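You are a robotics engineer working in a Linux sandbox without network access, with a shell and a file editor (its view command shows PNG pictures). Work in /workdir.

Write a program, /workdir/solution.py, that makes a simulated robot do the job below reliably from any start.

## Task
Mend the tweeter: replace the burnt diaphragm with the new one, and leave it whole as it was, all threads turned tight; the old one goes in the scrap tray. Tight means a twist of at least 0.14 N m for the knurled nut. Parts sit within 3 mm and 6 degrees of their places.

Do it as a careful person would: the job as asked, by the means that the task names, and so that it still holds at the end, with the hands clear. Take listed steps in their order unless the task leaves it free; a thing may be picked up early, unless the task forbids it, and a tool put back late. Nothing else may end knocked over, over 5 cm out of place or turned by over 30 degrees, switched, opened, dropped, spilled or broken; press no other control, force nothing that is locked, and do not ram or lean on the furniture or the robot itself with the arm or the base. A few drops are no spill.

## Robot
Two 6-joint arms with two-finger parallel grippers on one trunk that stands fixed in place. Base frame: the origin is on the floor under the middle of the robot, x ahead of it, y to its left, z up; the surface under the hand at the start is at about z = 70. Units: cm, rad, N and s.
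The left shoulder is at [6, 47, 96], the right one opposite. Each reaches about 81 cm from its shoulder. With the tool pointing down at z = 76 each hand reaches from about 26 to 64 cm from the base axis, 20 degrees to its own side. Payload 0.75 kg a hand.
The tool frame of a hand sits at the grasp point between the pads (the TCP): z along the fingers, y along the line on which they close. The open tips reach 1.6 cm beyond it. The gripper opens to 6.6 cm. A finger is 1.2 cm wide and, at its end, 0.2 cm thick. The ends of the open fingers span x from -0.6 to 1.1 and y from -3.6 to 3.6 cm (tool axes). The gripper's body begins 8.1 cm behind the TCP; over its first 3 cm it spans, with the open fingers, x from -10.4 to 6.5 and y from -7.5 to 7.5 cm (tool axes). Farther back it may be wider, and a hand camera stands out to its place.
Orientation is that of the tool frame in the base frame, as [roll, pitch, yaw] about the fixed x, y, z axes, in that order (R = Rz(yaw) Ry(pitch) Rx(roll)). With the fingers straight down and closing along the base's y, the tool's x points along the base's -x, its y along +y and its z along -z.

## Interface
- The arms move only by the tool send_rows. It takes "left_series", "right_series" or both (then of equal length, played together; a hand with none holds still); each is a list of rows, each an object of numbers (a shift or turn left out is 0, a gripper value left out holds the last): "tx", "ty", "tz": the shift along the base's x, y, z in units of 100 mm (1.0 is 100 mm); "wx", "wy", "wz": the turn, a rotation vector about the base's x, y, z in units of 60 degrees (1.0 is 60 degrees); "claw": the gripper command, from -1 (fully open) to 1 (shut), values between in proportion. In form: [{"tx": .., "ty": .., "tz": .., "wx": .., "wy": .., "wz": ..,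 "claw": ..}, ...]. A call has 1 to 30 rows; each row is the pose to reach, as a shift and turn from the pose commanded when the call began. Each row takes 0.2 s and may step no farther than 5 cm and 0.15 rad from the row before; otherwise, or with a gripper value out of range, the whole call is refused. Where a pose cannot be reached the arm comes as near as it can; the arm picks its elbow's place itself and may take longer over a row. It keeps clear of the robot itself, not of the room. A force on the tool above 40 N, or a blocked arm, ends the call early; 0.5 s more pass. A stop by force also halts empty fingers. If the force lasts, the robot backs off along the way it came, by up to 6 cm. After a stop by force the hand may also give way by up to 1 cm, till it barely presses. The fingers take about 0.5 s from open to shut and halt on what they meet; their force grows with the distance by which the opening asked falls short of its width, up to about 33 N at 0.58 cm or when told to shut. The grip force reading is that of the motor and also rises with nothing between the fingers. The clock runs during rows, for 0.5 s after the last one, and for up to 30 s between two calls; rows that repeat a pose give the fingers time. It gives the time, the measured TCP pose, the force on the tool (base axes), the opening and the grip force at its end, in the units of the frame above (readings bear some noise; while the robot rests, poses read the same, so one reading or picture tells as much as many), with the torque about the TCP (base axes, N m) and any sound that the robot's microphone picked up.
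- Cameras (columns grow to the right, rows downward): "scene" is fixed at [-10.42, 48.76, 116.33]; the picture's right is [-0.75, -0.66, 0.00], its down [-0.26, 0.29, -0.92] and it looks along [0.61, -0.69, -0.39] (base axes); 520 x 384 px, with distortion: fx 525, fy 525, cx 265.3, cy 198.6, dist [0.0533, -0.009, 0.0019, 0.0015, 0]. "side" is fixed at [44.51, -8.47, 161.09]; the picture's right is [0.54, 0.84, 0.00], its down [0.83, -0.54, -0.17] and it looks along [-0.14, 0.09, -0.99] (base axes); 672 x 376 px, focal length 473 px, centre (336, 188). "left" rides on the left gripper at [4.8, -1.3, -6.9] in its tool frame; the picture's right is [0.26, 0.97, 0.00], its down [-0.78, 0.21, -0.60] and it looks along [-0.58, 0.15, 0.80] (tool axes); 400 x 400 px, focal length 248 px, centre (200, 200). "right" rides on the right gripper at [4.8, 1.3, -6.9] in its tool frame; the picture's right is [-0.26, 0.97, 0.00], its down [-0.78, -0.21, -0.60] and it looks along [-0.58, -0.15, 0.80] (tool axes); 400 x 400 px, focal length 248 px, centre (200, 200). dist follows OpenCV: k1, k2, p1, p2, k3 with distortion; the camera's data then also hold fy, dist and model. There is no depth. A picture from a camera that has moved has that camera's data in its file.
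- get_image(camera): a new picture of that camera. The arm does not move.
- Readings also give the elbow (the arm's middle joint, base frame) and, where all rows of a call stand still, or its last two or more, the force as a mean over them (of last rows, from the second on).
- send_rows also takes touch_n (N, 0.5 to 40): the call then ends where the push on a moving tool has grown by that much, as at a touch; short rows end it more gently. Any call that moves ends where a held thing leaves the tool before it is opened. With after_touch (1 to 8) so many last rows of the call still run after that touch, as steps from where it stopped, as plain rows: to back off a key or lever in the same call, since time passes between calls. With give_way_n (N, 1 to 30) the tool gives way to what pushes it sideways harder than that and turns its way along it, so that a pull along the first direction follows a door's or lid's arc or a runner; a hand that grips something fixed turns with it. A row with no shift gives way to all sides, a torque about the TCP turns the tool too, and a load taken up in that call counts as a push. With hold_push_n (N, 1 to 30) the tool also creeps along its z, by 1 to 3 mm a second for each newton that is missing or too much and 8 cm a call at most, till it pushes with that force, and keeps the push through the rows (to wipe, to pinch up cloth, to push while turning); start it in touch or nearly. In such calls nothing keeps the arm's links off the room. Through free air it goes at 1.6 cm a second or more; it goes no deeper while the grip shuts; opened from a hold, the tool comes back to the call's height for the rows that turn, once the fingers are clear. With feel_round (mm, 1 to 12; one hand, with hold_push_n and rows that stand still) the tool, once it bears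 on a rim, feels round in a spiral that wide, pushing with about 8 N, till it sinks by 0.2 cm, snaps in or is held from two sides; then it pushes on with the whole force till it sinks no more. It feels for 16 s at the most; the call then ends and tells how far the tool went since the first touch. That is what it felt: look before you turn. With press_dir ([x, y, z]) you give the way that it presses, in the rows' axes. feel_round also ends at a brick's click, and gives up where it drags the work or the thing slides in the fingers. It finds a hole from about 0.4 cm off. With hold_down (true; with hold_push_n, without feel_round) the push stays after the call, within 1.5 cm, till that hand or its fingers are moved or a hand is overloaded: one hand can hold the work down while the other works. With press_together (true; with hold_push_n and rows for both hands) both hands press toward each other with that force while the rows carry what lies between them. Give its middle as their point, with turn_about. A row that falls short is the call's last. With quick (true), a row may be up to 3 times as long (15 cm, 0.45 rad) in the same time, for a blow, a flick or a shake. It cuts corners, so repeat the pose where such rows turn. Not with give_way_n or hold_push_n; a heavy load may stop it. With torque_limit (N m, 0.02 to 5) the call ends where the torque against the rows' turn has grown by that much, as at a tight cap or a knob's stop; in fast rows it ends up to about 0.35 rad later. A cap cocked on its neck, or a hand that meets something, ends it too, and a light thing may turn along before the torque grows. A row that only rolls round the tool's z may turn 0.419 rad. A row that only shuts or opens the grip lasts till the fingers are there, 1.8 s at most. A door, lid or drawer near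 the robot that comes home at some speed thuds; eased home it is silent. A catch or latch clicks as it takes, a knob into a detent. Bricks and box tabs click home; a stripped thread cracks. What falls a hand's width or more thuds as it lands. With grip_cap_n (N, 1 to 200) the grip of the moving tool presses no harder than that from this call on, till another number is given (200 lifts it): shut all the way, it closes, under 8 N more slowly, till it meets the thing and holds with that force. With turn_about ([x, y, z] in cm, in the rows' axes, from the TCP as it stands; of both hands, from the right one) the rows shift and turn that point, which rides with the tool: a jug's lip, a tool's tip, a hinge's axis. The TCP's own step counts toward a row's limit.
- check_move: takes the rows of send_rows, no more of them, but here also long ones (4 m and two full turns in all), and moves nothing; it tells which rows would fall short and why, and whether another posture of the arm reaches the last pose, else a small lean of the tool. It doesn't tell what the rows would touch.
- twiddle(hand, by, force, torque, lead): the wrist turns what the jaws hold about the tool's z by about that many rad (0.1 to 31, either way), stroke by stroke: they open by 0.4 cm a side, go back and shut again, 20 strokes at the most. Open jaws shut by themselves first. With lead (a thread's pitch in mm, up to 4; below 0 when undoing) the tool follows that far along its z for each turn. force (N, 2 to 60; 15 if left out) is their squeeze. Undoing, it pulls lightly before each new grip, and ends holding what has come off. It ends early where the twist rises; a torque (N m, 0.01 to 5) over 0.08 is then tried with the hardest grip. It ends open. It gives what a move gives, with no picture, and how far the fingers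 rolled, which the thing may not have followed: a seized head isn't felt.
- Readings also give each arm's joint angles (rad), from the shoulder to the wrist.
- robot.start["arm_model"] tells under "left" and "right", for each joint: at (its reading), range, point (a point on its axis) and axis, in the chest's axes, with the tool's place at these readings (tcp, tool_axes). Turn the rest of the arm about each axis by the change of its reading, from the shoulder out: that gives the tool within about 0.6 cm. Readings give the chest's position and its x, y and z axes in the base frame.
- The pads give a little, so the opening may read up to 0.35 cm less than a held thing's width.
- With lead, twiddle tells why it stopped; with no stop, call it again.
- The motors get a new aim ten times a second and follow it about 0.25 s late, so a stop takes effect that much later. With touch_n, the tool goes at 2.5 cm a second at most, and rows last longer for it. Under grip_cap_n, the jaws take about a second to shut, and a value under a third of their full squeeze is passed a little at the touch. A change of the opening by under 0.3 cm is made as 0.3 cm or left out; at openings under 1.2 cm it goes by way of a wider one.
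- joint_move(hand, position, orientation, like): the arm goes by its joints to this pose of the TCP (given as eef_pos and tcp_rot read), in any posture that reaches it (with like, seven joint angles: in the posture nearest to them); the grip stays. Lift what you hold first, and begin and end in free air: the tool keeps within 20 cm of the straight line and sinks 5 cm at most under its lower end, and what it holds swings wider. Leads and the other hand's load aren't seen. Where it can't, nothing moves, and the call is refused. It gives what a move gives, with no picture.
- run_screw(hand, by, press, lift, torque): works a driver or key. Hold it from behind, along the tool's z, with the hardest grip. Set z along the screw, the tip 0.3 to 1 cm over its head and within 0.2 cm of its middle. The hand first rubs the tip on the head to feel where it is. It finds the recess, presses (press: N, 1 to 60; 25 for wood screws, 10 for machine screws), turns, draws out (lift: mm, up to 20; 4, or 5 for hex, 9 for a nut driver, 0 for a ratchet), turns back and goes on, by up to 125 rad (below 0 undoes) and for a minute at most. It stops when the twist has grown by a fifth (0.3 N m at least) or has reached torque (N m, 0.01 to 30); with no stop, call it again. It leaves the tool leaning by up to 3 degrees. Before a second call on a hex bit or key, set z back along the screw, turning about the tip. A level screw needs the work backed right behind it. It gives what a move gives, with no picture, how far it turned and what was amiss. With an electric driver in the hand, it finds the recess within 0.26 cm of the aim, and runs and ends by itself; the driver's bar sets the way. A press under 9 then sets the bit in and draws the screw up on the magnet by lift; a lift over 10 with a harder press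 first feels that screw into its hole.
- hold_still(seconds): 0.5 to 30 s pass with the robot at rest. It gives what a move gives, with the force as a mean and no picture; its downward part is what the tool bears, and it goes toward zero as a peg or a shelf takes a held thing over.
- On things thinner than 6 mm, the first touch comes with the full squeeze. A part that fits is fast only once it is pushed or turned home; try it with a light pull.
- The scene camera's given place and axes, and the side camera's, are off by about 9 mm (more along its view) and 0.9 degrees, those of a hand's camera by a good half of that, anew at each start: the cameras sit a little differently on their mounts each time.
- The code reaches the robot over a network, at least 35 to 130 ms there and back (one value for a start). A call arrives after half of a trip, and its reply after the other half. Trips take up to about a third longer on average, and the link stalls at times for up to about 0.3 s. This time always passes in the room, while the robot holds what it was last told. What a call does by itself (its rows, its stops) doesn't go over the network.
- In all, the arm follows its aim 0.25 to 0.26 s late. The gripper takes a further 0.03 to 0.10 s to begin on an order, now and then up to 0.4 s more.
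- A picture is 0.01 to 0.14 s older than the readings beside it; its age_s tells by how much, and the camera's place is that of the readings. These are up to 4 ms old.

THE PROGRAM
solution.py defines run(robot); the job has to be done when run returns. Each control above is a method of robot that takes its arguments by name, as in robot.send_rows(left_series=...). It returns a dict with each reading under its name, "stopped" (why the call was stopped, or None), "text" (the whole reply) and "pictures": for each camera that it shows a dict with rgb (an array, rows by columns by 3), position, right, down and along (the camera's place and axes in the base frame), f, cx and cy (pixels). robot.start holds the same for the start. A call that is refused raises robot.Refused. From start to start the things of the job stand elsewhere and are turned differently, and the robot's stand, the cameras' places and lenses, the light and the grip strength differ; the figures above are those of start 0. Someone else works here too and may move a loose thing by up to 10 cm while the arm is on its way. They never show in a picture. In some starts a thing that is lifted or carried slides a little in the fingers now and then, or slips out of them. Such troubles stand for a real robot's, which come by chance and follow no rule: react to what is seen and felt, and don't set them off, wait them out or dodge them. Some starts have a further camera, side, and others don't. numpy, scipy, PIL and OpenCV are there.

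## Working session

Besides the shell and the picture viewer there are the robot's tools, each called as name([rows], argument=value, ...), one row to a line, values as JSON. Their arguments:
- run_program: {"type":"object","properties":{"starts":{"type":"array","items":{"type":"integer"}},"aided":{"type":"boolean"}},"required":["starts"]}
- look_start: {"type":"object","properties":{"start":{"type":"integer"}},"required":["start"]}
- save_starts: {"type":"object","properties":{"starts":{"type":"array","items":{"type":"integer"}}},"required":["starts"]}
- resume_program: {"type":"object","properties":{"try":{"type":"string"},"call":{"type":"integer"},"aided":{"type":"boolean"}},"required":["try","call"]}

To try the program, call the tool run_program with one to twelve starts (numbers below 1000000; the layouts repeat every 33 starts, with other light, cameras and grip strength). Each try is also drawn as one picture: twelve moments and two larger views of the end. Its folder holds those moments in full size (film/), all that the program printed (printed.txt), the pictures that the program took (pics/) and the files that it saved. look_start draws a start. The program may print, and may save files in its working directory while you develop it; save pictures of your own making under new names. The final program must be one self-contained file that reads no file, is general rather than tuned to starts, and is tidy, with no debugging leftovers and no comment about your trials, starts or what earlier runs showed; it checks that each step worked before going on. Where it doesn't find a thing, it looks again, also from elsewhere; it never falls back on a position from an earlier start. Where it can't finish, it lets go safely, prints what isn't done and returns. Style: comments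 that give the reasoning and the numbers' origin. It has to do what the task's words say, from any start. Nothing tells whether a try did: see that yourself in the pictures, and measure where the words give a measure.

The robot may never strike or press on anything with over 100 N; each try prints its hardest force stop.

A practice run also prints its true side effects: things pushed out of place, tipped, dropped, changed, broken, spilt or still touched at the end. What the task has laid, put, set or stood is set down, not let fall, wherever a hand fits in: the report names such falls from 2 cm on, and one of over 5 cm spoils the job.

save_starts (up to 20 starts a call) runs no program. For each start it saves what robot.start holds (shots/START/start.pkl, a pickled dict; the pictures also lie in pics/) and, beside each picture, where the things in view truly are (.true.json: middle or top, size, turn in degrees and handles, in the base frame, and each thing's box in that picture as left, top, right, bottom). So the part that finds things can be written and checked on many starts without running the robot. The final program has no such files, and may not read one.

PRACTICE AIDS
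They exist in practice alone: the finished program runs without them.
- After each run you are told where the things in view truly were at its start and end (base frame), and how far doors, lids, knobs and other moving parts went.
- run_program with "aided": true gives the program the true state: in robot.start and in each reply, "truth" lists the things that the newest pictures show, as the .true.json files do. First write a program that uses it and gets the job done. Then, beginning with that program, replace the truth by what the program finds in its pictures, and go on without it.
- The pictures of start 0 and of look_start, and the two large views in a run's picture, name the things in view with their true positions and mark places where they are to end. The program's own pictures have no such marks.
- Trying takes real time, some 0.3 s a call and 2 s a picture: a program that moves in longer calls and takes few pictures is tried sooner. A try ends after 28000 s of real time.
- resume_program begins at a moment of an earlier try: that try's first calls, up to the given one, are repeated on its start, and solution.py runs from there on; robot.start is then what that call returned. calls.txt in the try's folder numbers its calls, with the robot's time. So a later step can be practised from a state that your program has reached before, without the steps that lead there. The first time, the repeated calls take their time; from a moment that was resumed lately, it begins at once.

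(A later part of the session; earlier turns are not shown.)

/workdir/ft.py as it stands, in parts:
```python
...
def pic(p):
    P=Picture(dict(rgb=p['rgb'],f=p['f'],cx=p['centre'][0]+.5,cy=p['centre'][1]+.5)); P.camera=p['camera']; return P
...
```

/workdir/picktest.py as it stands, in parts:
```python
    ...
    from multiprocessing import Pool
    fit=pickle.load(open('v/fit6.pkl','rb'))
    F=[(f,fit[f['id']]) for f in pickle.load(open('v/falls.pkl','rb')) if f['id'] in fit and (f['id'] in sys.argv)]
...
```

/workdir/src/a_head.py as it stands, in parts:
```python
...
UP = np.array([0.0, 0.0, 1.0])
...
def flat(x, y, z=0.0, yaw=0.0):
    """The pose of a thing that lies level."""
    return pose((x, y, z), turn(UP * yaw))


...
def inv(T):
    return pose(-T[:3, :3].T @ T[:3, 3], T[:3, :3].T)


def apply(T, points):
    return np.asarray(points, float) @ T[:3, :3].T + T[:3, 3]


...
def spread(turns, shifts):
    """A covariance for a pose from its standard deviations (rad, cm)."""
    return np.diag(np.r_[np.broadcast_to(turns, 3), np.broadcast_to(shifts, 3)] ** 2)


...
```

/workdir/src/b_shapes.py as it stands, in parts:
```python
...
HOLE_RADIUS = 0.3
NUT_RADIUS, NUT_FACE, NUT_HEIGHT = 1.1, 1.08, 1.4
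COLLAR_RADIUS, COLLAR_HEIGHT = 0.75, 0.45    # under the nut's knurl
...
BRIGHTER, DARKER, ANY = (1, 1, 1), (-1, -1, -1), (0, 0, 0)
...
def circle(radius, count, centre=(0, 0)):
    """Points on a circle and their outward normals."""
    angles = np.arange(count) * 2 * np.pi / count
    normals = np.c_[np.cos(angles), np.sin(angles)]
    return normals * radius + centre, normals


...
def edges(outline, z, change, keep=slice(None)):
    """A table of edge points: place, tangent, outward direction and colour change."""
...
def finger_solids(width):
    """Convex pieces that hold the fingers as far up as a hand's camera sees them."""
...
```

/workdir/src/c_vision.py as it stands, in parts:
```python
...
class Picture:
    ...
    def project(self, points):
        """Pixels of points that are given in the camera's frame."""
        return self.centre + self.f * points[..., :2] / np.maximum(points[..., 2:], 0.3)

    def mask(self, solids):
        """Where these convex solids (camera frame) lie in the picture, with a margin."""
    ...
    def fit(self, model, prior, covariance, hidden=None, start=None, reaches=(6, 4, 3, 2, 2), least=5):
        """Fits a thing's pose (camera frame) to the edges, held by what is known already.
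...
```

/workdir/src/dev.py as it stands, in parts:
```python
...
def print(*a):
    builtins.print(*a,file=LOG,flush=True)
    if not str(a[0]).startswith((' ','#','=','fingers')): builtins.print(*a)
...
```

run_program(starts=[2,3,4], aided=true)

```text
start 2: the program ran to its end; ended at 395 s after 215 calls; force stops 0; side effects: none; picture: runs/030_start2/film.png
truly, at the start (base frame, cm): new diaphragm middle [39.2, -7.3, 72.0], turned -97.0 degrees; black back cover middle [43.5, 8.0, 76.0], turned -90.0 degrees; knurled nut middle [43.5, 11.0, 77.5], turned -90.0 degrees; knurled nut middle [43.5, 5.0, 77.5], turned -90.0 degrees; burnt diaphragm middle [43.5, 8.0, 75.2], turned -90.0 degrees; scrap top [44.5, 23.0, 71.6], turned -90.0 degrees; scrap tray middle [44.5, 23.0, 72.6], turned -90.0 degrees; driver magnet middle [43.5, 8.0, 74.6], turned -90.0 degrees; tweeter leaflet middle [61.0, 8.0, 84.5], turned -90.0 degrees; service board middle [51.0, 8.0, 71.0], turned -90.0 degrees; small yellow t-shirt middle [41.2, -32.1, 72.6], its own corners (two of the hem, then the upper outer ends) [[43.0, -32.9, 70.1], [39.6, -27.0, 70.1], [37.4, -23.4, 70.5], [47.8, -39.4, 70.1]], the middle of its top edge [41.1, -20.6, 70.1], 24% lying open
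truly, at the end (base frame, cm): new diaphragm middle [35.1, 2.8, 72.0], turned -77.0 degrees; black back cover middle [34.2, 14.7, 71.9], turned -90.0 degrees; knurled nut middle [35.2, 27.8, 71.9], turned -124.0 degrees; knurled nut middle [35.4, 22.6, 71.9], turned -119.0 degrees; burnt diaphragm middle [44.9, 22.8, 72.4], turned 0.0 degrees; scrap top [44.5, 23.0, 71.6], turned -90.0 degrees; small yellow t-shirt middle [41.2, -32.1, 72.6], its own corners (two of the hem, then the upper outer ends) [[43.0, -32.9, 70.1], [39.6, -27.0, 70.1], [37.4, -23.4, 70.5], [47.8, -39.4, 70.1]], the middle of its top edge [41.1, -20.6, 70.1], 24% lying open; scrap tray middle [44.5, 23.0, 72.6], turned -90.0 degrees; driver magnet middle [43.5, 8.0, 74.6], turned -90.0 degrees; service board middle [51.0, 8.0, 71.0], turned -90.0 degrees; tweeter leaflet middle [61.0, 8.0, 84.5], turned -90.0 degrees
mode flat
Looking again: the new diaphragm has slipped out of the fingers.
found new d askew [-8.5 -5.2  1. ] t163 err 0.3 t168
Stopped: no hand can take the new diaphragm as it lies. Not done: fit the new diaphragm, fit the cover, run down the right nut, run down the left nut, tighten the nuts, check the scrap tray.
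end 395.0

start 3: the program ran to its end; ended at 1487 s after 846 calls; force stops 0; side effects: none; picture: runs/030_start3/film.png
truly, at the start (base frame, cm): new diaphragm middle [41.7, -1.8, 72.0], turned -152.0 degrees; black back cover middle [43.5, 8.0, 76.0], turned -90.0 degrees; knurled nut middle [43.5, 11.0, 77.5], turned -90.0 degrees; knurled nut middle [43.5, 5.0, 77.5], turned -90.0 degrees; burnt diaphragm middle [43.5, 8.0, 75.2], turned -90.0 degrees; scrap top [44.5, 23.0, 71.6], turned -90.0 degrees; driver magnet middle [43.5, 8.0, 74.6], turned -90.0 degrees; scrap tray middle [44.5, 23.0, 72.6], turned -90.0 degrees; tweeter leaflet middle [61.0, 8.0, 84.5], turned -90.0 degrees; service board middle [51.0, 8.0, 71.0], turned -90.0 degrees; small yellow t-shirt middle [41.2, -32.1, 72.6], its own corners (two of the hem, then the upper outer ends) [[43.0, -32.9, 70.1], [39.6, -27.0, 70.1], [37.4, -23.4, 70.5], [47.8, -39.4, 70.1]], the middle of its top edge [41.1, -20.6, 70.1], 24% lying open
truly, at the end (base frame, cm): new diaphragm middle [43.7, 7.9, 75.2], turned 89.0 degrees; black back cover middle [43.6, 7.9, 76.0], turned -91.0 degrees; knurled nut middle [43.6, 10.9, 77.5], turned 84.0 degrees; knurled nut middle [43.5, 4.9, 77.5], turned 10.0 degrees; burnt diaphragm middle [44.8, 22.8, 72.4], turned 0.0 degrees; scrap top [44.6, 22.9, 71.6], turned -90.0 degrees; small yellow t-shirt middle [41.2, -32.1, 72.6], its own corners (two of the hem, then the upper outer ends) [[43.0, -32.9, 70.1], [39.6, -27.0, 70.1], [37.4, -23.4, 70.5], [47.8, -39.4, 70.1]], the middle of its top edge [41.1, -20.6, 70.1], 24% lying open; scrap tray middle [44.6, 22.9, 72.6], turned -90.0 degrees; driver magnet middle [43.6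, 7.9, 74.6], turned -91.0 degrees; service board middle [51.1, 8.0, 71.0], turned -90.0 degrees; tweeter leaflet middle [61.0, 8.0, 84.5], turned -90.0 degrees
mode nut
Looking again: the right nut has slipped out of the fingers.
found right askew [-1.5  0.2  6.2] t176 err 0.1 t180
Looking again: the right nut has slipped out of the fingers.
found right askew [-13.9   6.3  -0.1] t98 err 0.1 t90
Looking again: the right nut lay askew and has been laid down anew.
found right askew [-8.1 17.8  1. ] t57 err 0.1 t53
Looking again: the right nut lay askew and has been laid down anew.
found right askew [-9.2 -0.6  0.9] t172 err 0.3 t0
Looking again: the right nut lay askew and has been laid down anew.
found right askew [ -9.8 -12.5   1.1] t90 err 0.1 t90
Looking again: the right nut lay askew and has been laid down anew.
found right askew [-8.3 -6.7  0.8] t175 err 0.1 t0
Looking again: the right nut lay askew and has been laid down anew.
found right askew [ -8.9 -12.7   1.2] t91 err 0.1 t90
Looking again: the right nut lay askew and has been laid down anew.
found right askew [-8.2 -6.8  0.9] t175 err 0.2 t0
Looking again: the right nut has slipped out of the fingers.
found right aside [ -9.  -13.5   0.8] t0 err 0.1 t0
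Looking again: the left nut has slipped out of the fingers.
found left  aside [-2.6  6.9  0.5] t0 err 0.2 t0
Looking again: the left nut is not where it was.
The tweeter is mended, its nuts are tight and the burnt diaphragm is in the scrap tray.
end 1486.5 r0.29 l0.31 r0.30 l0.31

start 4: the program ran to its end; ended at 488 s after 290 calls; force stops 0; side effects: none; picture: runs/030_start4/film.png
truly, at the start (base frame, cm): new diaphragm middle [38.2, -20.3, 72.0], turned -13.0 degrees; black back cover middle [38.5, -2.0, 76.0], turned -90.0 degrees; knurled nut middle [38.5, 1.0, 77.5], turned -90.0 degrees; knurled nut middle [38.5, -5.0, 77.5], turned -90.0 degrees; burnt diaphragm middle [38.5, -2.0, 75.2], turned -90.0 degrees; scrap top [39.5, 13.0, 71.6], turned -90.0 degrees; scrap tray middle [39.5, 13.0, 72.6], turned -90.0 degrees; tweeter leaflet middle [56.0, -2.0, 84.5], turned -90.0 degrees; driver magnet middle [38.5, -2.0, 74.6], turned -90.0 degrees; service board middle [46.0, -2.0, 71.0], turned -90.0 degrees; small yellow t-shirt middle [36.2, -42.1, 72.6], its own corners (two of the hem, then the upper outer ends) [[38.0, -42.9, 70.1], [34.6, -37.1, 70.1], [32.4, -33.4, 70.5], [42.8, -49.4, 70.1]], the middle of its top edge [36.1, -30.6, 70.1], 24% lying open
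truly, at the end (base frame, cm): new diaphragm middle [38.2, -20.3, 72.0], turned -13.0 degrees; black back cover middle [38.6, -5.8, 76.2], turned -174.0 degrees; knurled nut middle [31.0, -16.7, 71.9], turned -132.0 degrees; knurled nut middle [31.1, -11.5, 71.9], turned -108.0 degrees; burnt diaphragm middle [38.5, -1.9, 75.2], turned -90.0 degrees; scrap top [39.5, 13.0, 71.6], turned -90.0 degrees; small yellow t-shirt middle [36.2, -42.1, 72.6], its own corners (two of the hem, then the upper outer ends) [[38.0, -42.9, 70.1], [34.6, -37.1, 70.1], [32.4, -33.4, 70.5], [42.8, -49.4, 70.1]], the middle of its top edge [36.1, -30.6, 70.1], 24% lying open; scrap tray middle [39.5, 13.0, 72.6], turned -90.0 degrees; driver magnet middle [38.5, -2.0, 74.6], turned -89.0 degrees; tweeter leaflet middle [56.0, -2.0, 84.5], turned -90.0 degrees; paint brush middle [61.0, -38.0, 70.8], turned 5.0 degrees; service board middle [46.0, -2.0, 71.0], turned -90.0 degrees
truly, parts that move: fourth rim clip of the small front guard turns from 0 (shut) to 70 (open) degrees: 70 at the start, 70 to 70 on the way, 70 at the end
mode flat
Looking again: the cover has slipped out of the fingers.
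Stopped: the cover can't be found. Not done: take off the cover, scrap the burnt diaphragm, fit the new diaphragm, fit the cover, run down the right nut, run down the left nut, tighten the nuts, check the scrap tray.
end 487.9
```

```bash
cd /workdir; grep -n -B14 -A12 "DROP" runs/030_start2/log.txt | sed 's/  */ /g' | cut -c1-190; echo ------; grep -n -B8 -A60 "DROP" runs/030_start4/log.txt | grep -v "magnet" | sed 's/  */ /g' | cut -c1-190
```

```text
151- #173 t=321.7 push to [-9.3 -8.22 3.74] tool [-9.32 -8.32 3.72] w4.68 g33.3 F[-4.1, -6.4, 1.4] M[-0.18, 0.09, -0.02] lag[ -3 -5 -14 4 -5 -9]
152- #174 t=323.1 push to [-9.3 -8.22 2.45] tool [-9.29 -8.29 2.42] w4.68 g33.3 F[-4.9, -7.7, 3.1] M[-0.19, 0.05, -0.01] lag[ -2 -6 -11 4 -5 -9]
153- #175 t=324.5 push to [-9.3 -8.22 1.7 ] tool [-9.2 -8.21 1.99] w4.68 g33.1 F[-5.1, -8.8, 7.7] M[-0.31, 0.16, 0.0] lag[ -2 -1 -11 4 -7 -7]
154- #178 t=327.3 pic 38 new diaphragm (aside) 1.00/84 [-9.21 -8.45 0.07] y-0.0 t0.5 d[-0.02 0.04 0.07] true [-9.2 -8.4 -0.05] y-0 t0
155- #178 t=327.3 PLAN new diaphragm on the studs: left grasp yaw -90 lean 0 -> [0. 0. 3.2] y-0.0 t0.0 on the studs
156- #180 t=331.8 reset moved [-0.77 -1.48 -0.04] tool [-14.36 21.53 26.46] w6.57 g0.0 F[-1.3, 0.7, 1.2] M[0.14, 0.1, -0.04] lag[-4 1 -5 8 -4 2]
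157- #182 t=337.3 pic 39 new diaphragm (aside) 0.99/84 [-9.17 -8.44 0.1 ] y-0.1 t0.3 d[0.05 0.01 0.03] true [-9.2 -8.4 -0.05] y-0 t0
158- #184 t=340.1 settle True calls 1 miss mm [-1.3 -0.4 -0.8] deg [0.1 0.1 0. ]
159- #185 t=340.1 pic 40 new diaphragm (aside) 1.00/84 [-9.18 -8.41 0.12] y-0.2 t0.3 d[-0.01 0.02 0.01] true [-9.2 -8.4 -0.05] y-0 t0
160- #186 t=341.4 shut tool [-9.12 -8.67 2.08] w4.68 g32.5 F[-4.0, 6.5, -0.4] M[-0.12, -0.12, -0.03] lag[ -1 -31 -4 0 -4 0]
161- #187 t=343.0 push to [-9.12 -8.67 3.28] tool [-9.18 -8.62 3.2 ] w4.68 g32.5 F[4.4, -7.0, -4.8] M[-0.13, -0.12, -0.06] lag[ 1 -56 8 -2 -2 3]
162- #188 t=343.0 pic 41 new diaphragm (in the hand) 1.00/73 [-9.19 -8.33 1.27] y-0.1 t0.4 d[0. 0.02 0.03] true [-9.2 -8.3 1.15] y-0 t1
163- #188 t=343.0 PLAN new diaphragm on the studs: left grasp yaw -90 lean 0 -> [0. 0. 3.2] y-0.0 t0.0 on the studs
164- #191 t=349.3 shut tool [-0.84 -1.18 9.95] w0.0 g25.2 F[-0.2, 1.5, -0.9] M[-0.01, -0.05, -0.01] lag[ -1 -27 -7 2 2 -1]
165: #191 t=349.3 DROP new diaphragm at [-0.84 -0.91 8.02]
166-Looking again: the new diaphragm has slipped out of the fingers.
167- #193 t=352.7 pic 42 l magnet 1.00/108 innov mm [-0.3 -0.6 0.1] deg [0.1 0. 0.1]
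168- #193 t=352.7 pic 42 new diaphragm (aside) 0.25/64 NOT SEEN at [0. 0. 3.2] y-0.0 t0.0 true [-8.4 -5.2 -0.05] y13 t168
169- #193 t=352.7 pic 42 new diaphragm (aside) 0.21/62 NOT SEEN at [0. 0. 3.65] y-0.0 t0.0 true [-8.4 -5.2 -0.05] y13 t168
170- #195 t=354.3 pic 43 l magnet 1.00/118 innov mm [-0.2 -0.3 -0.3] deg [0. 0. 0.]
171- #197 t=357.8 reset moved [-0.01 0.27 -0.45] tool [-13.43 -38.07 26.27] w5.97 g0.1 F[-4.4, -3.0, -1.0] M[-0.09, 0.19, -0.01] lag[ 3 2 -11 -2 -7 2]
172- #199 t=361.1 pic 44 r magnet 1.00/114 innov mm [-0.7 0.1 0.4] deg [ 0. -0. 0.2]
173- #201 t=365.4 reset moved [-0.65 -1.2 -0.07] tool [-14.61 21.59 26.14] w6.6 g0.1 F[-5.0, 2.7, -1.3] M[0.12, 0.07, -0.02] lag[ -1 -1 -14 4 -3 1]
174- #203 t=367.5 pic 45 l magnet 1.00/107 innov mm [ 0.2 -0.1 -0.7] deg [0. 0. 0.]
175- #203 t=367.5 MATCH new diaphragm pics [43, 44, 45] at [-8.49 -5.15 0.92] t178 sure 0.97 | true [-8.4 -5.2 0.8] t168
176- #203 t=367.5 MATCH new diaphragm pics [43, 44, 45] at [-8.62 -5.13 1.45] t168 sure 0.95 | true [-8.4 -5.2 0.8] t168
177- #203 t=367.5 MATCH new diaphragm pics [43, 44, 45] at [-8.59 -5.19 1.23] t169 sure 0.96 | true [-8.4 -5.2 0.8] t168
------
123- #169 t=282.4 settle True calls 1 miss mm [-0.2 0.2 0.9] deg [ 0.2 0.1 -0.2]
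124- #170 t=284.0 shut tool [0.09 0.35 6.36] w4.71 g33.1 F[-5.3, -6.2, -0.5] M[0.19, -0.09, -0.01] lag[ 0 -30 -4 0 -5 0]
125- #171 t=286.6 push to [0.09 0.35 9.96] tool [ 0.21 0.51 10.2 ] w4.71 g33.2 F[1.3, 3.1, -3.8] M[0.22, -0.1, -0.03] lag[ -1 -51 -17 1 9 -1]
127- #172 t=286.6 pic 24 cover (in the hand) 1.00/78 [0.22 0.22 8.15] y-0.0 t0.3 d[0. 0.06 0.23] true [0.2 0.2 8.15] y-0 t1
128- #172 t=286.6 PLAN cover aside: right grasp yaw 90 lean 0 -> [ 0.3 -10.5 0. ] y-90.0 t0.0 aside
129- #174 t=292.3 shut tool [ 0.46 -4.9 10.01] w0.0 g23.8 F[-2.9, -4.8, -1.2] M[0.14, -0.14, 0.0] lag[ 0 -27 -11 0 1 0]
130: #174 t=292.3 DROP cover at [ 0.28 -5.1 7.99]
131-Looking again: the cover has slipped out of the fingers.
133- #176 t=294.5 pic 25 cover (aside) 0.31/81 NOT SEEN at [0. 0. 4.1] y-0.0 t0.0 true [ 0.03 -3.8 4.25] y-85 t63
134- #176 t=294.5 pic 25 cover (aside) 0.32/81 NOT SEEN at [0. 0. 4.55] y-0.0 t0.0 true [ 0.03 -3.8 4.25] y-85 t63
137- #182 t=300.8 reset moved [-0.58 0.5 -0.07] tool [-7.69 32.64 26.42] w6.6 g0.1 F[1.1, 0.9, 1.9] M[-0.08, -0.16, -0.01] lag[ 3 3 1 3 7 -8]
139- #184 t=302.9 MATCH cover pics [26, 27, 28] at [-0.12 -3.68 5.03] t65 sure -1.00 | true [ 0.03 -3.8 5. ] t63
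140- #184 t=302.9 MATCH cover pics [26, 27, 28] at [ 0.12 -3.67 4.72] t64 sure -1.00 | true [ 0.03 -3.8 5. ] t63
141- #184 t=302.9 MATCH cover pics [26, 27, 28] at [ 8.08 -12.16 9.7 ] t132 sure 0.32 | true [ 0.03 -3.8 5. ] t63
142- #184 t=302.9 MATCH cover pics [26, 27, 28] at [-2.71 -0.64 4.22] t46 sure 0.38 | true [ 0.03 -3.8 5. ] t63
143- #186 t=311.2 reset moved [-0.43 -0.61 -0.53] tool [ -8.86 -28.4 26.01] w6.6 g0.2 F[-4.5, -3.2, -3.2] M[0.11, -0.13, 0.01] lag[ 3 1 -13 -6 5 11]
149- #196 t=325.9 MATCH cover pics [29, 30, 31, 32, 33] at [ 0. -3.67 5.03] t64 sure -1.00 | true [ 0.03 -3.8 5. ] t63
150- #196 t=325.9 EXAMINE cover False aside
155- #206 t=342.1 MATCH cover pics [34, 35, 36, 37, 38] at [ 12.44 -13.36 8.73] t92 sure -1.00 | true [ 0.03 -3.8 5. ] t63
156- #206 t=342.1 EXAMINE cover False aside
160- #216 t=354.4 reset moved [-0.69 0.53 0. ] tool [-7.54 32.86 26.13] w6.6 g0.1 F[-2.6, 2.0, -0.7] M[-0.05, -0.15, -0.01] lag[ 3 3 -11 0 7 -1]
162- #220 t=360.1 reset moved [-0.57 -0.55 -0.33] tool [ -8.71 -28.44 26.15] w6.6 g0.1 F[-4.1, -3.8, -2.8] M[0.14, -0.14, 0.0] lag[ 5 2 -11 -3 6 2]
163- #224 t=364.6 reset moved [-0.7 0.38 -0.26] tool [-7.71 32.89 26.03] w6.6 g0.0 F[-4.4, 3.3, -0.9] M[-0.08, -0.14, 0.01] lag[ 2 0 -10 0 2 -6]
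165- #230 t=370.3 MATCH cover pics [39, 40, 41, 42, 43, 44, 45, 46, 47] at [ 9.2 -14.75 8.48] t144 sure 0.11 | true [ 0.03 -3.8 5. ] t63
166- #230 t=370.3 MATCH cover pics [39, 40, 41, 42, 43, 44, 45, 46, 47] at [8.42 0.01 7.18] t101 sure -0.10 | true [ 0.03 -3.8 5. ] t63
167- #230 t=370.3 MATCH cover pics [39, 40, 41, 42, 43, 44, 45, 46, 47] at [ 7.76 -14.09 9.36] t145 sure 0.27 | true [ 0.03 -3.8 5. ] t63
168- #230 t=370.3 MATCH cover pics [39, 40, 41, 42, 43, 44, 45, 46, 47] at [ 9.99 13.72 4.77] t83 sure -1.00 | true [ 0.03 -3.8 5. ] t63
169- #232 t=388.6 reset moved [-0.3 -0.15 -0.12] tool [ -8.45 -28.21 26.49] w6.6 g0.0 F[-0.5, -1.3, 1.9] M[0.13, -0.15, 0.0] lag[ 3 4 -1 -3 8 8]
173- #242 t=403.0 MATCH cover pics [48, 49, 50, 51, 52] at [ 12.46 -13.93 8.72] t92 sure -1.00 | true [ 0.03 -3.8 5. ] t63
174- #242 t=403.0 EXAMINE cover False aside
178- #252 t=415.8 reset moved [-0.36 0.23 0.04] tool [-7.57 32.59 26.41] w6.6 g0.0 F[-0.3, 1.0, 0.8] M[-0.12, -0.12, 0.02] lag[ 2 2 1 0 5 -5]
180- #256 t=421.4 reset moved [-0.51 -0.47 -0.34] tool [ -8.67 -28.35 26.28] w6.6 g0.1 F[-2.3, -2.2, 0.1] M[0.15, -0.14, 0.0] lag[ 2 5 -11 -2 9 6]
181- #260 t=426.1 reset moved [-0.4 0.47 -0.01] tool [-7.81 32.68 26.08] w6.6 g0.3 F[-2.8, 0.6, 0.1] M[-0.04, -0.18, 0.01] lag[-2 0 -8 1 6 -4]
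183- #266 t=432.1 MATCH cover pics [53, 54, 55, 56, 57, 58, 59, 60, 61] at [10.82 -0.2 5.54] t30 sure -1.00 | true [ 0.03 -3.8 5. ] t63
184- #266 t=432.1 MATCH cover pics [53, 54, 55, 56, 57, 58, 59, 60, 61] at [ 8.07 -14.09 9.2 ] t139 sure 0.21 | true [ 0.03 -3.8 5. ] t63
185- #266 t=432.1 MATCH cover pics [53, 54, 55, 56, 57, 58, 59, 60, 61] at [11.2 14.3 3.32] t62 sure -1.00 | true [ 0.03 -3.8 5. ] t63
186- #266 t=432.1 MATCH cover pics [53, 54, 55, 56, 57, 58, 59, 60, 61] at [ 5.82 -3.26 7.23] t139 sure 0.26 | true [ 0.03 -3.8 5. ] t63
187- #268 t=451.2 reset moved [-0.19 -0.3 -0.19] tool [ -8.41 -28.15 26.55] w6.6 g0.0 F[1.2, 0.4, 2.1] M[0.18, -0.16, 0.01] lag[0 4 1 0 9 1]
```

```bash
cd /workdir; grep -E "DROP|MATCH|EXAMINE|PICK|RIGHTING|DRAG|Looking|found" runs/030_start3/log.txt | sed 's/  */ /g' | sed 's/pics \[\([0-9]*\),[^]]*\]/p\1../' | cut -c1-150 | grep -v "sure -\|sure 0.0"
```

```text
 #61 t=134.3 DROP right nut at [-1.16 -0.34 8.03]
Looking again: the right nut has slipped out of the fingers.
 #69 t=143.9 MATCH right nut p17.. at [-1.44 0.24 6.13] t177 sure 0.75 | true [-1.5 0.3 6.3] t180
 #79 t=163.5 MATCH right nut p20.. at [-1.5 0.22 6.23] t176 sure 0.75 | true [-1.5 0.3 6.3] t180
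 #79 t=163.5 EXAMINE right nut True askew
found right askew [-1.5 0.2 6.2] t176 err 0.1 t180
 #79 t=163.5 PICK right nut left at [-1.49 0.25 7.65] tool tilt 13 lean 164 w2.2
 #79 t=163.5 RIGHTING to [-7.98 17.01 1.71] y60.0 t126.1
 #87 t=181.9 DROP right nut at [-3.46 4.95 9.93]
Looking again: the right nut has slipped out of the fingers.
 #157 t=289.1 MATCH right nut p41.. at [-13.97 6.16 -0.01] t85 sure 0.73 | true [-13.9 6.3 -0.1] t90
 #169 t=321.1 MATCH right nut p50.. at [-13.92 6.33 -0.14] t98 sure 0.52 | true [-13.9 6.3 -0.1] t90
 #169 t=321.1 EXAMINE right nut True askew
found right askew [-13.9 6.3 -0.1] t98 err 0.1 t90
 #169 t=321.1 PICK right nut left at [-13.91 6.11 0.99] tool tilt 13 lean 92 w2.2
 #169 t=321.1 RIGHTING to [-7.98 17.01 0.62] y-150.5 t53.9
Looking again: the right nut lay askew and has been laid down anew.
 #192 t=361.3 MATCH right nut p56.. at [-8.15 17.65 1.01] t56 sure 0.83 | true [-8.2 17.7 1. ] t53
 #192 t=361.3 MATCH right nut p56.. at [-8.37 17.58 1.71] t96 sure 0.63 | true [-8.2 17.7 1. ] t53
 #202 t=380.5 MATCH right nut p59.. at [-8.08 17.77 0.97] t57 sure 0.82 | true [-8.2 17.7 1. ] t53
 #202 t=380.5 EXAMINE right nut True askew
found right askew [-8.1 17.8 1. ] t57 err 0.1 t53
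 #202 t=380.5 PICK right nut left at [-7.98 18.81 1.93] tool tilt 30 lean 29 w2.2
 #202 t=380.5 RIGHTING to [-9.3 -0.5 0.01] y-135.0 t0.0
Looking again: the right nut lay askew and has been laid down anew.
 #231 t=424.4 MATCH right nut p65.. at [-9.2 -0.56 0.94] t175 sure 0.78 | true [-9.3 -0.5 0.7] t0
 #231 t=424.4 MATCH right nut p65.. at [-4.2 27.47 -0.15] t65 sure 0.23 | true [0. 3. 6.3] t0
 #231 t=424.4 MATCH right nut p65.. at [-5.09 25.4 1.75] t66 sure 0.18 | true [0. 3. 6.3] t0
 #241 t=444.2 MATCH right nut p68.. at [-9.2 -0.57 0.94] t172 sure 0.80 | true [-9.3 -0.5 0.7] t0
 #241 t=444.2 EXAMINE right nut True askew
found right askew [-9.2 -0.6 0.9] t172 err 0.3 t0
 #241 t=444.2 PICK right nut right at [-8.99 -1.78 1.79] tool tilt 37 lean 146 w2.2
 #241 t=444.2 RIGHTING to [ -9.88 -12.17 1.47] y-25.3 t107.7
Looking again: the right nut lay askew and has been laid down anew.
 #272 t=495.3 MATCH right nut p74.. at [ -9.84 -12.42 1.13] t95 sure 0.75 | true [ -9.9 -12.4 1.1] t90
 #284 t=517.6 MATCH right nut p77.. at [ -9.85 -12.49 1.14] t90 sure 0.73 | true [ -9.9 -12.4 1.1] t90
 #284 t=517.6 EXAMINE right nut True askew
found right askew [ -9.8 -12.5 1.1] t90 err 0.1 t90
 #284 t=517.6 PICK right nut right at [-10.33 -12.08 2.26] tool tilt 37 lean 54 w2.2
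 #284 t=517.6 RIGHTING to [-8.4 -6.67 0.21] y-89.0 t16.0
Looking again: the right nut lay askew and has been laid down anew.
 #307 t=555.7 MATCH right nut p83.. at [-8.25 -6.78 0.79] t177 sure 0.71 | true [-8.3 -6.7 0.7] t0
 #317 t=575.8 MATCH right nut p86.. at [-8.25 -6.74 0.79] t175 sure 0.79 | true [-8.3 -6.7 0.7] t0
 #317 t=575.8 EXAMINE right nut True askew
found right askew [-8.3 -6.7 0.8] t175 err 0.1 t0
 #317 t=575.8 PICK right nut right at [-7.61 -7.83 1.61] tool tilt 39 lean 142 w2.2
 #317 t=575.8 RIGHTING to [ -8.71 -12.84 1.37] y126.9 t104.3
Looking again: the right nut lay askew and has been laid down anew.
 #349 t=633.9 MATCH right nut p92.. at [ -8.9 -12.74 1.01] t88 sure 0.65 | true [ -9. -12.6 1.1] t90
 #361 t=657.2 MATCH right nut p95.. at [ -8.93 -12.67 1.16] t91 sure 0.72 | true [ -9. -12.6 1.1] t90
 #361 t=657.2 EXAMINE right nut True askew
found right askew [ -8.9 -12.7 1.2] t91 err 0.1 t90
 #361 t=657.2 PICK right nut right at [ -8.45 -13.09 2.28] tool tilt 37 lean 54 w2.2
 #361 t=657.2 RIGHTING to [-8.4 -6.67 0.19] y163.9 t16.0
Looking again: the right nut lay askew and has been laid down anew.
 #384 t=701.7 MATCH right nut p101.. at [-8.12 -6.8 0.87] t172 sure 0.66 | true [-8.2 -6.7 0.7] t0
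 #394 t=721.3 MATCH right nut p104.. at [-8.16 -6.8 0.85] t175 sure 0.85 | true [-8.2 -6.7 0.7] t0
 #394 t=721.3 EXAMINE right nut True askew
found right askew [-8.2 -6.8 0.9] t175 err 0.2 t0
 #394 t=721.3 PICK right nut right at [-7.73 -7.87 1.51] tool tilt 39 lean 139 w2.2
 #394 t=721.3 RIGHTING to [ -9.9 -12.16 1.34] y-40.7 t100.8
Looking again: the right nut has slipped out of the fingers.
 #419 t=765.3 MATCH right nut p110.. at [ -8.93 -13.56 0.8 ] t173 sure 0.72 | true [ -9. -13.5 0.7] t0
 #419 t=765.3 MATCH right nut p110.. at [ -8.98 -13.33 1.64] t124 sure 0.62 | true [ -9. -13.5 0.7] t0
 #431 t=788.1 MATCH right nut p113.. at [ -9.02 -13.43 0.73] t8 sure 0.89 | true [ -9. -13.5 0.7] t0
 #431 t=788.1 EXAMINE right nut True aside
found right aside [ -9. -13.5 0.8] t0 err 0.1 t0
 #529 t=989.0 DROP left nut at [-3.33 8.25 8.19]
Looking again: the left nut has slipped out of the fingers.
 #535 t=995.9 MATCH left nut p121.. at [-2.63 6.93 1.01] t171 sure 0.67 | true [-2.5 6.9 0.7] t0
 #535 t=995.9 MATCH left nut p121.. at [-6.93 27.25 0.05] t65 sure 0.19 | true [-2.5 6.9 0.7] t0
 #535 t=995.9 MATCH left nut p121.. at [-5.99 26.53 0.65] t62 sure 0.24 | true [-2.5 6.9 0.7] t0
 #535 t=995.9 MATCH left nut p121.. at [-7.51 23.62 4.76] t66 sure 0.34 | true [-2.5 6.9 0.7] t0
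 #545 t=1015.1 MATCH left nut p124.. at [-2.6 6.98 0.72] t4 sure 0.91 | true [-2.5 6.9 0.7] t0
 #545 t=1015.1 EXAMINE left nut True aside
found left aside [-2.6 6.9 0.5] t0 err 0.2 t0
Looking again: the left nut is not where it was.
```

```bash
cd /workdir; export OMP_NUM_THREADS=1 OPENBLAS_NUM_THREADS=1; cat > ex.py <<'E'
# examine records: load(), crops
from ft import *
def load(pat='03[0-9]'):
    out=[]
    for d in sorted(glob.glob(f'runs/{pat}_*')):
        try: D=pickle.load(open(d+'/dev.pkl','rb'))
        except Exception: continue
        for k,f in enumerate(D.get('falls',[])):
            if len(f['pics'])==5 and f.get('truth'):
                f=dict(f); f['id']=f"{d[5:8]}.{d[14:]}.{f['pics'][0]}"; f['P']=[D['pics'][i] for i in f['pics']]; out.append(f)
    return out
def crop(p,c,r=2.2,size=150,pts=None):
    P=pic(p); x=apply(inv(P.camera),c); u=P.project(x); s=size/(2*r*P.f/x[2])
    M=np.array([[s,0,size/2-s*u[0]],[0,s,size/2-s*u[1]]]); im=cv2.warpAffine(np.ascontiguousarray(p['rgb'][:,:,::-1]),M,(size,size),flags=cv2.INTER_CUBIC)
    if pts is not None:
        for q in pts: cv2.circle(im,tuple(int(v) for v in M@np.r_[q,1]),1,(0,255,0),-1)
    return im
if __name__=='__main__':
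    F={f['id']:f for f in load()}
    if len(sys.argv)<2: print([(k,f['truth']['tilt']) for k,f in F.items()])
    else: cv2.imwrite('v/a.png',np.vstack([np.hstack([crop(p,F[k]['centre'],2.2 if 'nut' in F[k]['name'] else 6,170) for p in F[k]['P']]) for k in sys.argv[1:]]))
E
python3 ex.py; python3 ex.py 030.3.20 030.3.68 030.3.104 030.3.77 030.3.59
python3 - <<'E'
import pickle,numpy as np
F=pickle.load(open('/workdir/v/falls.pkl','rb'))
for n in ('nut','cover','burnt','new'):
    print(n,[(f['truth']['tilt'],round(float(np.hypot(*f['at'][:2,3])))) for f in F if n in f['name']])
E
```

```text
[('030.2.46', 168), ('030.3.20', 180), ('030.3.50', 90), ('030.3.59', 53), ('030.3.68', 0), ('030.3.77', 90), ('030.3.86', 0), ('030.3.95', 90), ('030.3.104', 0), ('030.3.113', 0), ('030.3.124', 0), ('030.4.29', 63), ('030.4.34', 63), ('030.4.48', 63), ('030.4.62', 63), ('030.4.67', 63)]
nut [(0, 17), (90, 12), (0, 11), (0, 10), (180, 9), (180, 6), (0, 12), (0, 9), (90, 5), (90, 12), (0, 8), (0, 9), (0, 11), (180, 11), (180, 6), (180, 6), (0, 11), (90, 6), (52, 8), (0, 8), (0, 9), (0, 9), (0, 17), (0, 9), (0, 7), (90, 13), (0, 9), (0, 8), (0, 8), (90, 5), (180, 4), (90, 12), (180, 10), (180, 3), (0, 13), (90, 10), (90, 13)]
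cover [(62, 9), (11, 10), (0, 18), (180, 9), (0, 3), (10, 11), (5, 13), (23, 11), (59, 5), (63, 6), (18, 15), (10, 14)]
burnt [(0, 6), (0, 15), (169, 5), (0, 13), (21, 12), (0, 10), (63, 9), (0, 12), (25, 12)]
new [(0, 13), (0, 13), (0, 9), (13, 6), (63, 2), (0, 13), (0, 13), (13, 5), (0, 12), (6, 6), (0, 13), (9, 7)]
```

View /workdir/v/a.png

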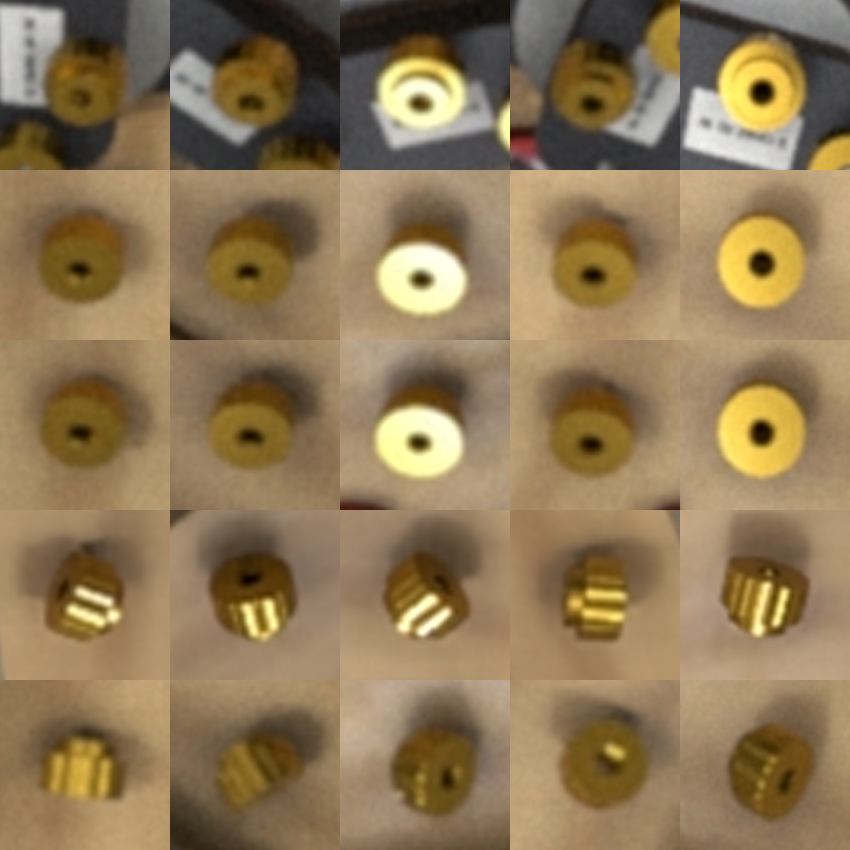

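```bash
cd /workdir; export OMP_NUM_THREADS=1 OPENBLAS_NUM_THREADS=1; cat > nt.py <<'E'
from ex import *
def face(r):
    t=np.r_[edges(circle(HOLE_RADIUS,12),NUT_HEIGHT,BRIGHTER),edges(circle(r,24),NUT_HEIGHT,ANY)]
    return lambda eye:t
def test(P,c):
    out=[]
    for p in P:
        Q=pic(p); prior=inv(Q.camera)@flat(c[0],c[1],c[2]-0.7); hid=Q.mask([apply(inv(p['mount']),s) for s in finger_solids(p['width'])])
        o=[]
        for r in (NUT_FACE,COLLAR_RADIUS):
            m=face(r); f=Q.fit(m,prior,spread(0.01,0.2),hid,None,(3,2,2)); o.append(f.share if f.count>20 else np.nan)
        out.append(o)
    return np.array(out)
rng=np.random.default_rng(0); fit6=pickle.load(open('v/fit6.pkl','rb'))
F=[(f['id'],f['P'],apply(f['T'],UP*.7),f['truth']['tilt']) for f in load() if 'nut' in f['name']]
F+=[(f['id'],f['P'][-3:],apply(fit6[f['id']],UP*.7),f['truth']['tilt']) for f in pickle.load(open('v/falls.pkl','rb')) if 'nut' in f['name'] and f['id'] in fit6]
for id,P,c,t in sorted(F,key=lambda f:f[3]):
    if 10<t<170: continue
    o=test(P,c); print(id,t,'face',o[:,0],'collar',o[:,1],np.nanmean(o,axis=0))
E
python3 nt.py 2>&1 | grep -v Warn
```

```text
Traceback (most recent call last):
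  File "/workdir/nt.py", line 1, in <module>
    from ex import *
  File "/workdir/ex.py", line 2, in <module>
    from ft import *
  File "/workdir/ft.py", line 2, in <module>
    for f in ('a_head','b_shapes','c_vision','d_arm','e_room'): exec(open(f'src/{f}.py').read())
                                                                ~~~~^^^^^^^^^^^^^^^^^^^^^^^^^^^^
  File "<string>", line 3, in <module>
  File "scipy/spatial/_ckdtree.pyx", line 11, in init scipy.spatial._ckdtree
  File "/workdir/nt.py", line 14, in <module>
    rng=np.random.default_rng(0); fit6=pickle.load(open('v/fit6.pkl','rb'))
        ^^
NameError: name 'np' is not defined
```

```bash
cd /workdir; export OMP_NUM_THREADS=1 OPENBLAS_NUM_THREADS=1; mv nt.py nuttest.py; rm -rf __pycache__/nt.*; python3 nuttest.py 2>&1 | grep -v -i "Warn\|nanmean"
```

```text
030.3.68 0 face [0.75 0.83 1.   0.97 1.  ] collar [0.36 0.36 0.33 0.31 0.36] [0.91 0.34]
030.3.86 0 face [0.83 0.97 1.   0.94 1.  ] collar [0.36 0.44 0.33 0.33 0.36] [0.95 0.37]
030.3.104 0 face [0.94 0.94 1.   0.94 1.  ] collar [0.31 0.39 0.36 0.33 0.42] [0.97 0.36]
030.3.113 0 face [0.94 1.   1.   0.89 1.  ] collar [0.33 0.42 0.36 0.39 0.33] [0.97 0.37]
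030.3.124 0 face [0.83 1.   1.   0.81 1.  ] collar [0.33 0.33 0.33 0.36 0.31] [0.93 0.33]
11.0 0 face [0.97 0.89 1.  ] collar [0.28 0.36 0.22] [0.95 0.29]
13.1 0 face [0.94 0.89 0.97] collar [0.25 0.25 0.36] [0.94 0.29]
13.2 0 face [0.83 0.92 0.97] collar [0.28 0.28 0.31] [0.91 0.29]
16.0 0 face [1.   0.97 1.  ] collar [0.33 0.36 0.25] [0.99 0.31]
16.1 0 face [1.   0.97 1.  ] collar [0.44 0.42 0.42] [0.99 0.43]
16.2 0 face [1.   0.94 1.  ] collar [0.33 0.31 0.36] [0.98 0.33]
2.0 0 face [1.   0.97 0.97] collar [0.33 0.33 0.22] [0.98 0.3 ]
24.0 0 face [1.   0.92 0.97] collar [0.36 0.28 0.44] [0.96 0.36]
24.1 0 face [1.   0.97 0.97] collar [0.33 0.31 0.31] [0.98 0.31]
24.2 0 face [1.   0.94 0.97] collar [0.28 0.28 0.28] [0.97 0.28]
24.3 0 face [1.   0.97 1.  ] collar [0.39 0.33 0.39] [0.99 0.37]
24.4 0 face [0.97 0.97 1.  ] collar [0.47 0.33 0.33] [0.98 0.38]
3.0 0 face [0.89 0.97 0.97] collar [0.33 0.33 0.44] [0.94 0.37]
4.0 0 face [1.   0.97 0.92] collar [0.33 0.39 0.22] [0.96 0.31]
4.1 0 face [1.   0.92 0.92] collar [0.39 0.22 0.42] [0.94 0.34]
4.2 0 face [0.89 0.94 0.89] collar [0.22 0.31 0.19] [0.91 0.24]
7.0 0 face [1.   0.92 1.  ] collar [0.33 0.25 0.33] [0.97 0.31]
030.3.20 180 face [0.47 0.64 0.72 0.53 0.86] collar [0.75 0.89 0.83 0.83 0.72] [0.64 0.81]
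13.0 180 face [0.83 0.89 0.83] collar [0.75 0.97 0.81] [0.85 0.84]
16.3 180 face [0.83 0.81 0.86] collar [0.83 0.81 0.72] [0.83 0.79]
18.0 180 face [0.78 0.86 0.86] collar [0.75 0.89 0.72] [0.83 0.79]
18.1 180 face [0.86 0.69 0.75] collar [0.75 0.72 0.72] [0.77 0.73]
5.0 180 face [0.75 0.72 0.83] collar [0.64 0.69 0.89] [0.77 0.74]
6.0 180 face [0.81 0.81 0.89] collar [0.69 0.92 0.72] [0.83 0.78]
6.1 180 face [0.89 0.75 0.89] collar [0.69 0.89 0.69] [0.84 0.76]
```

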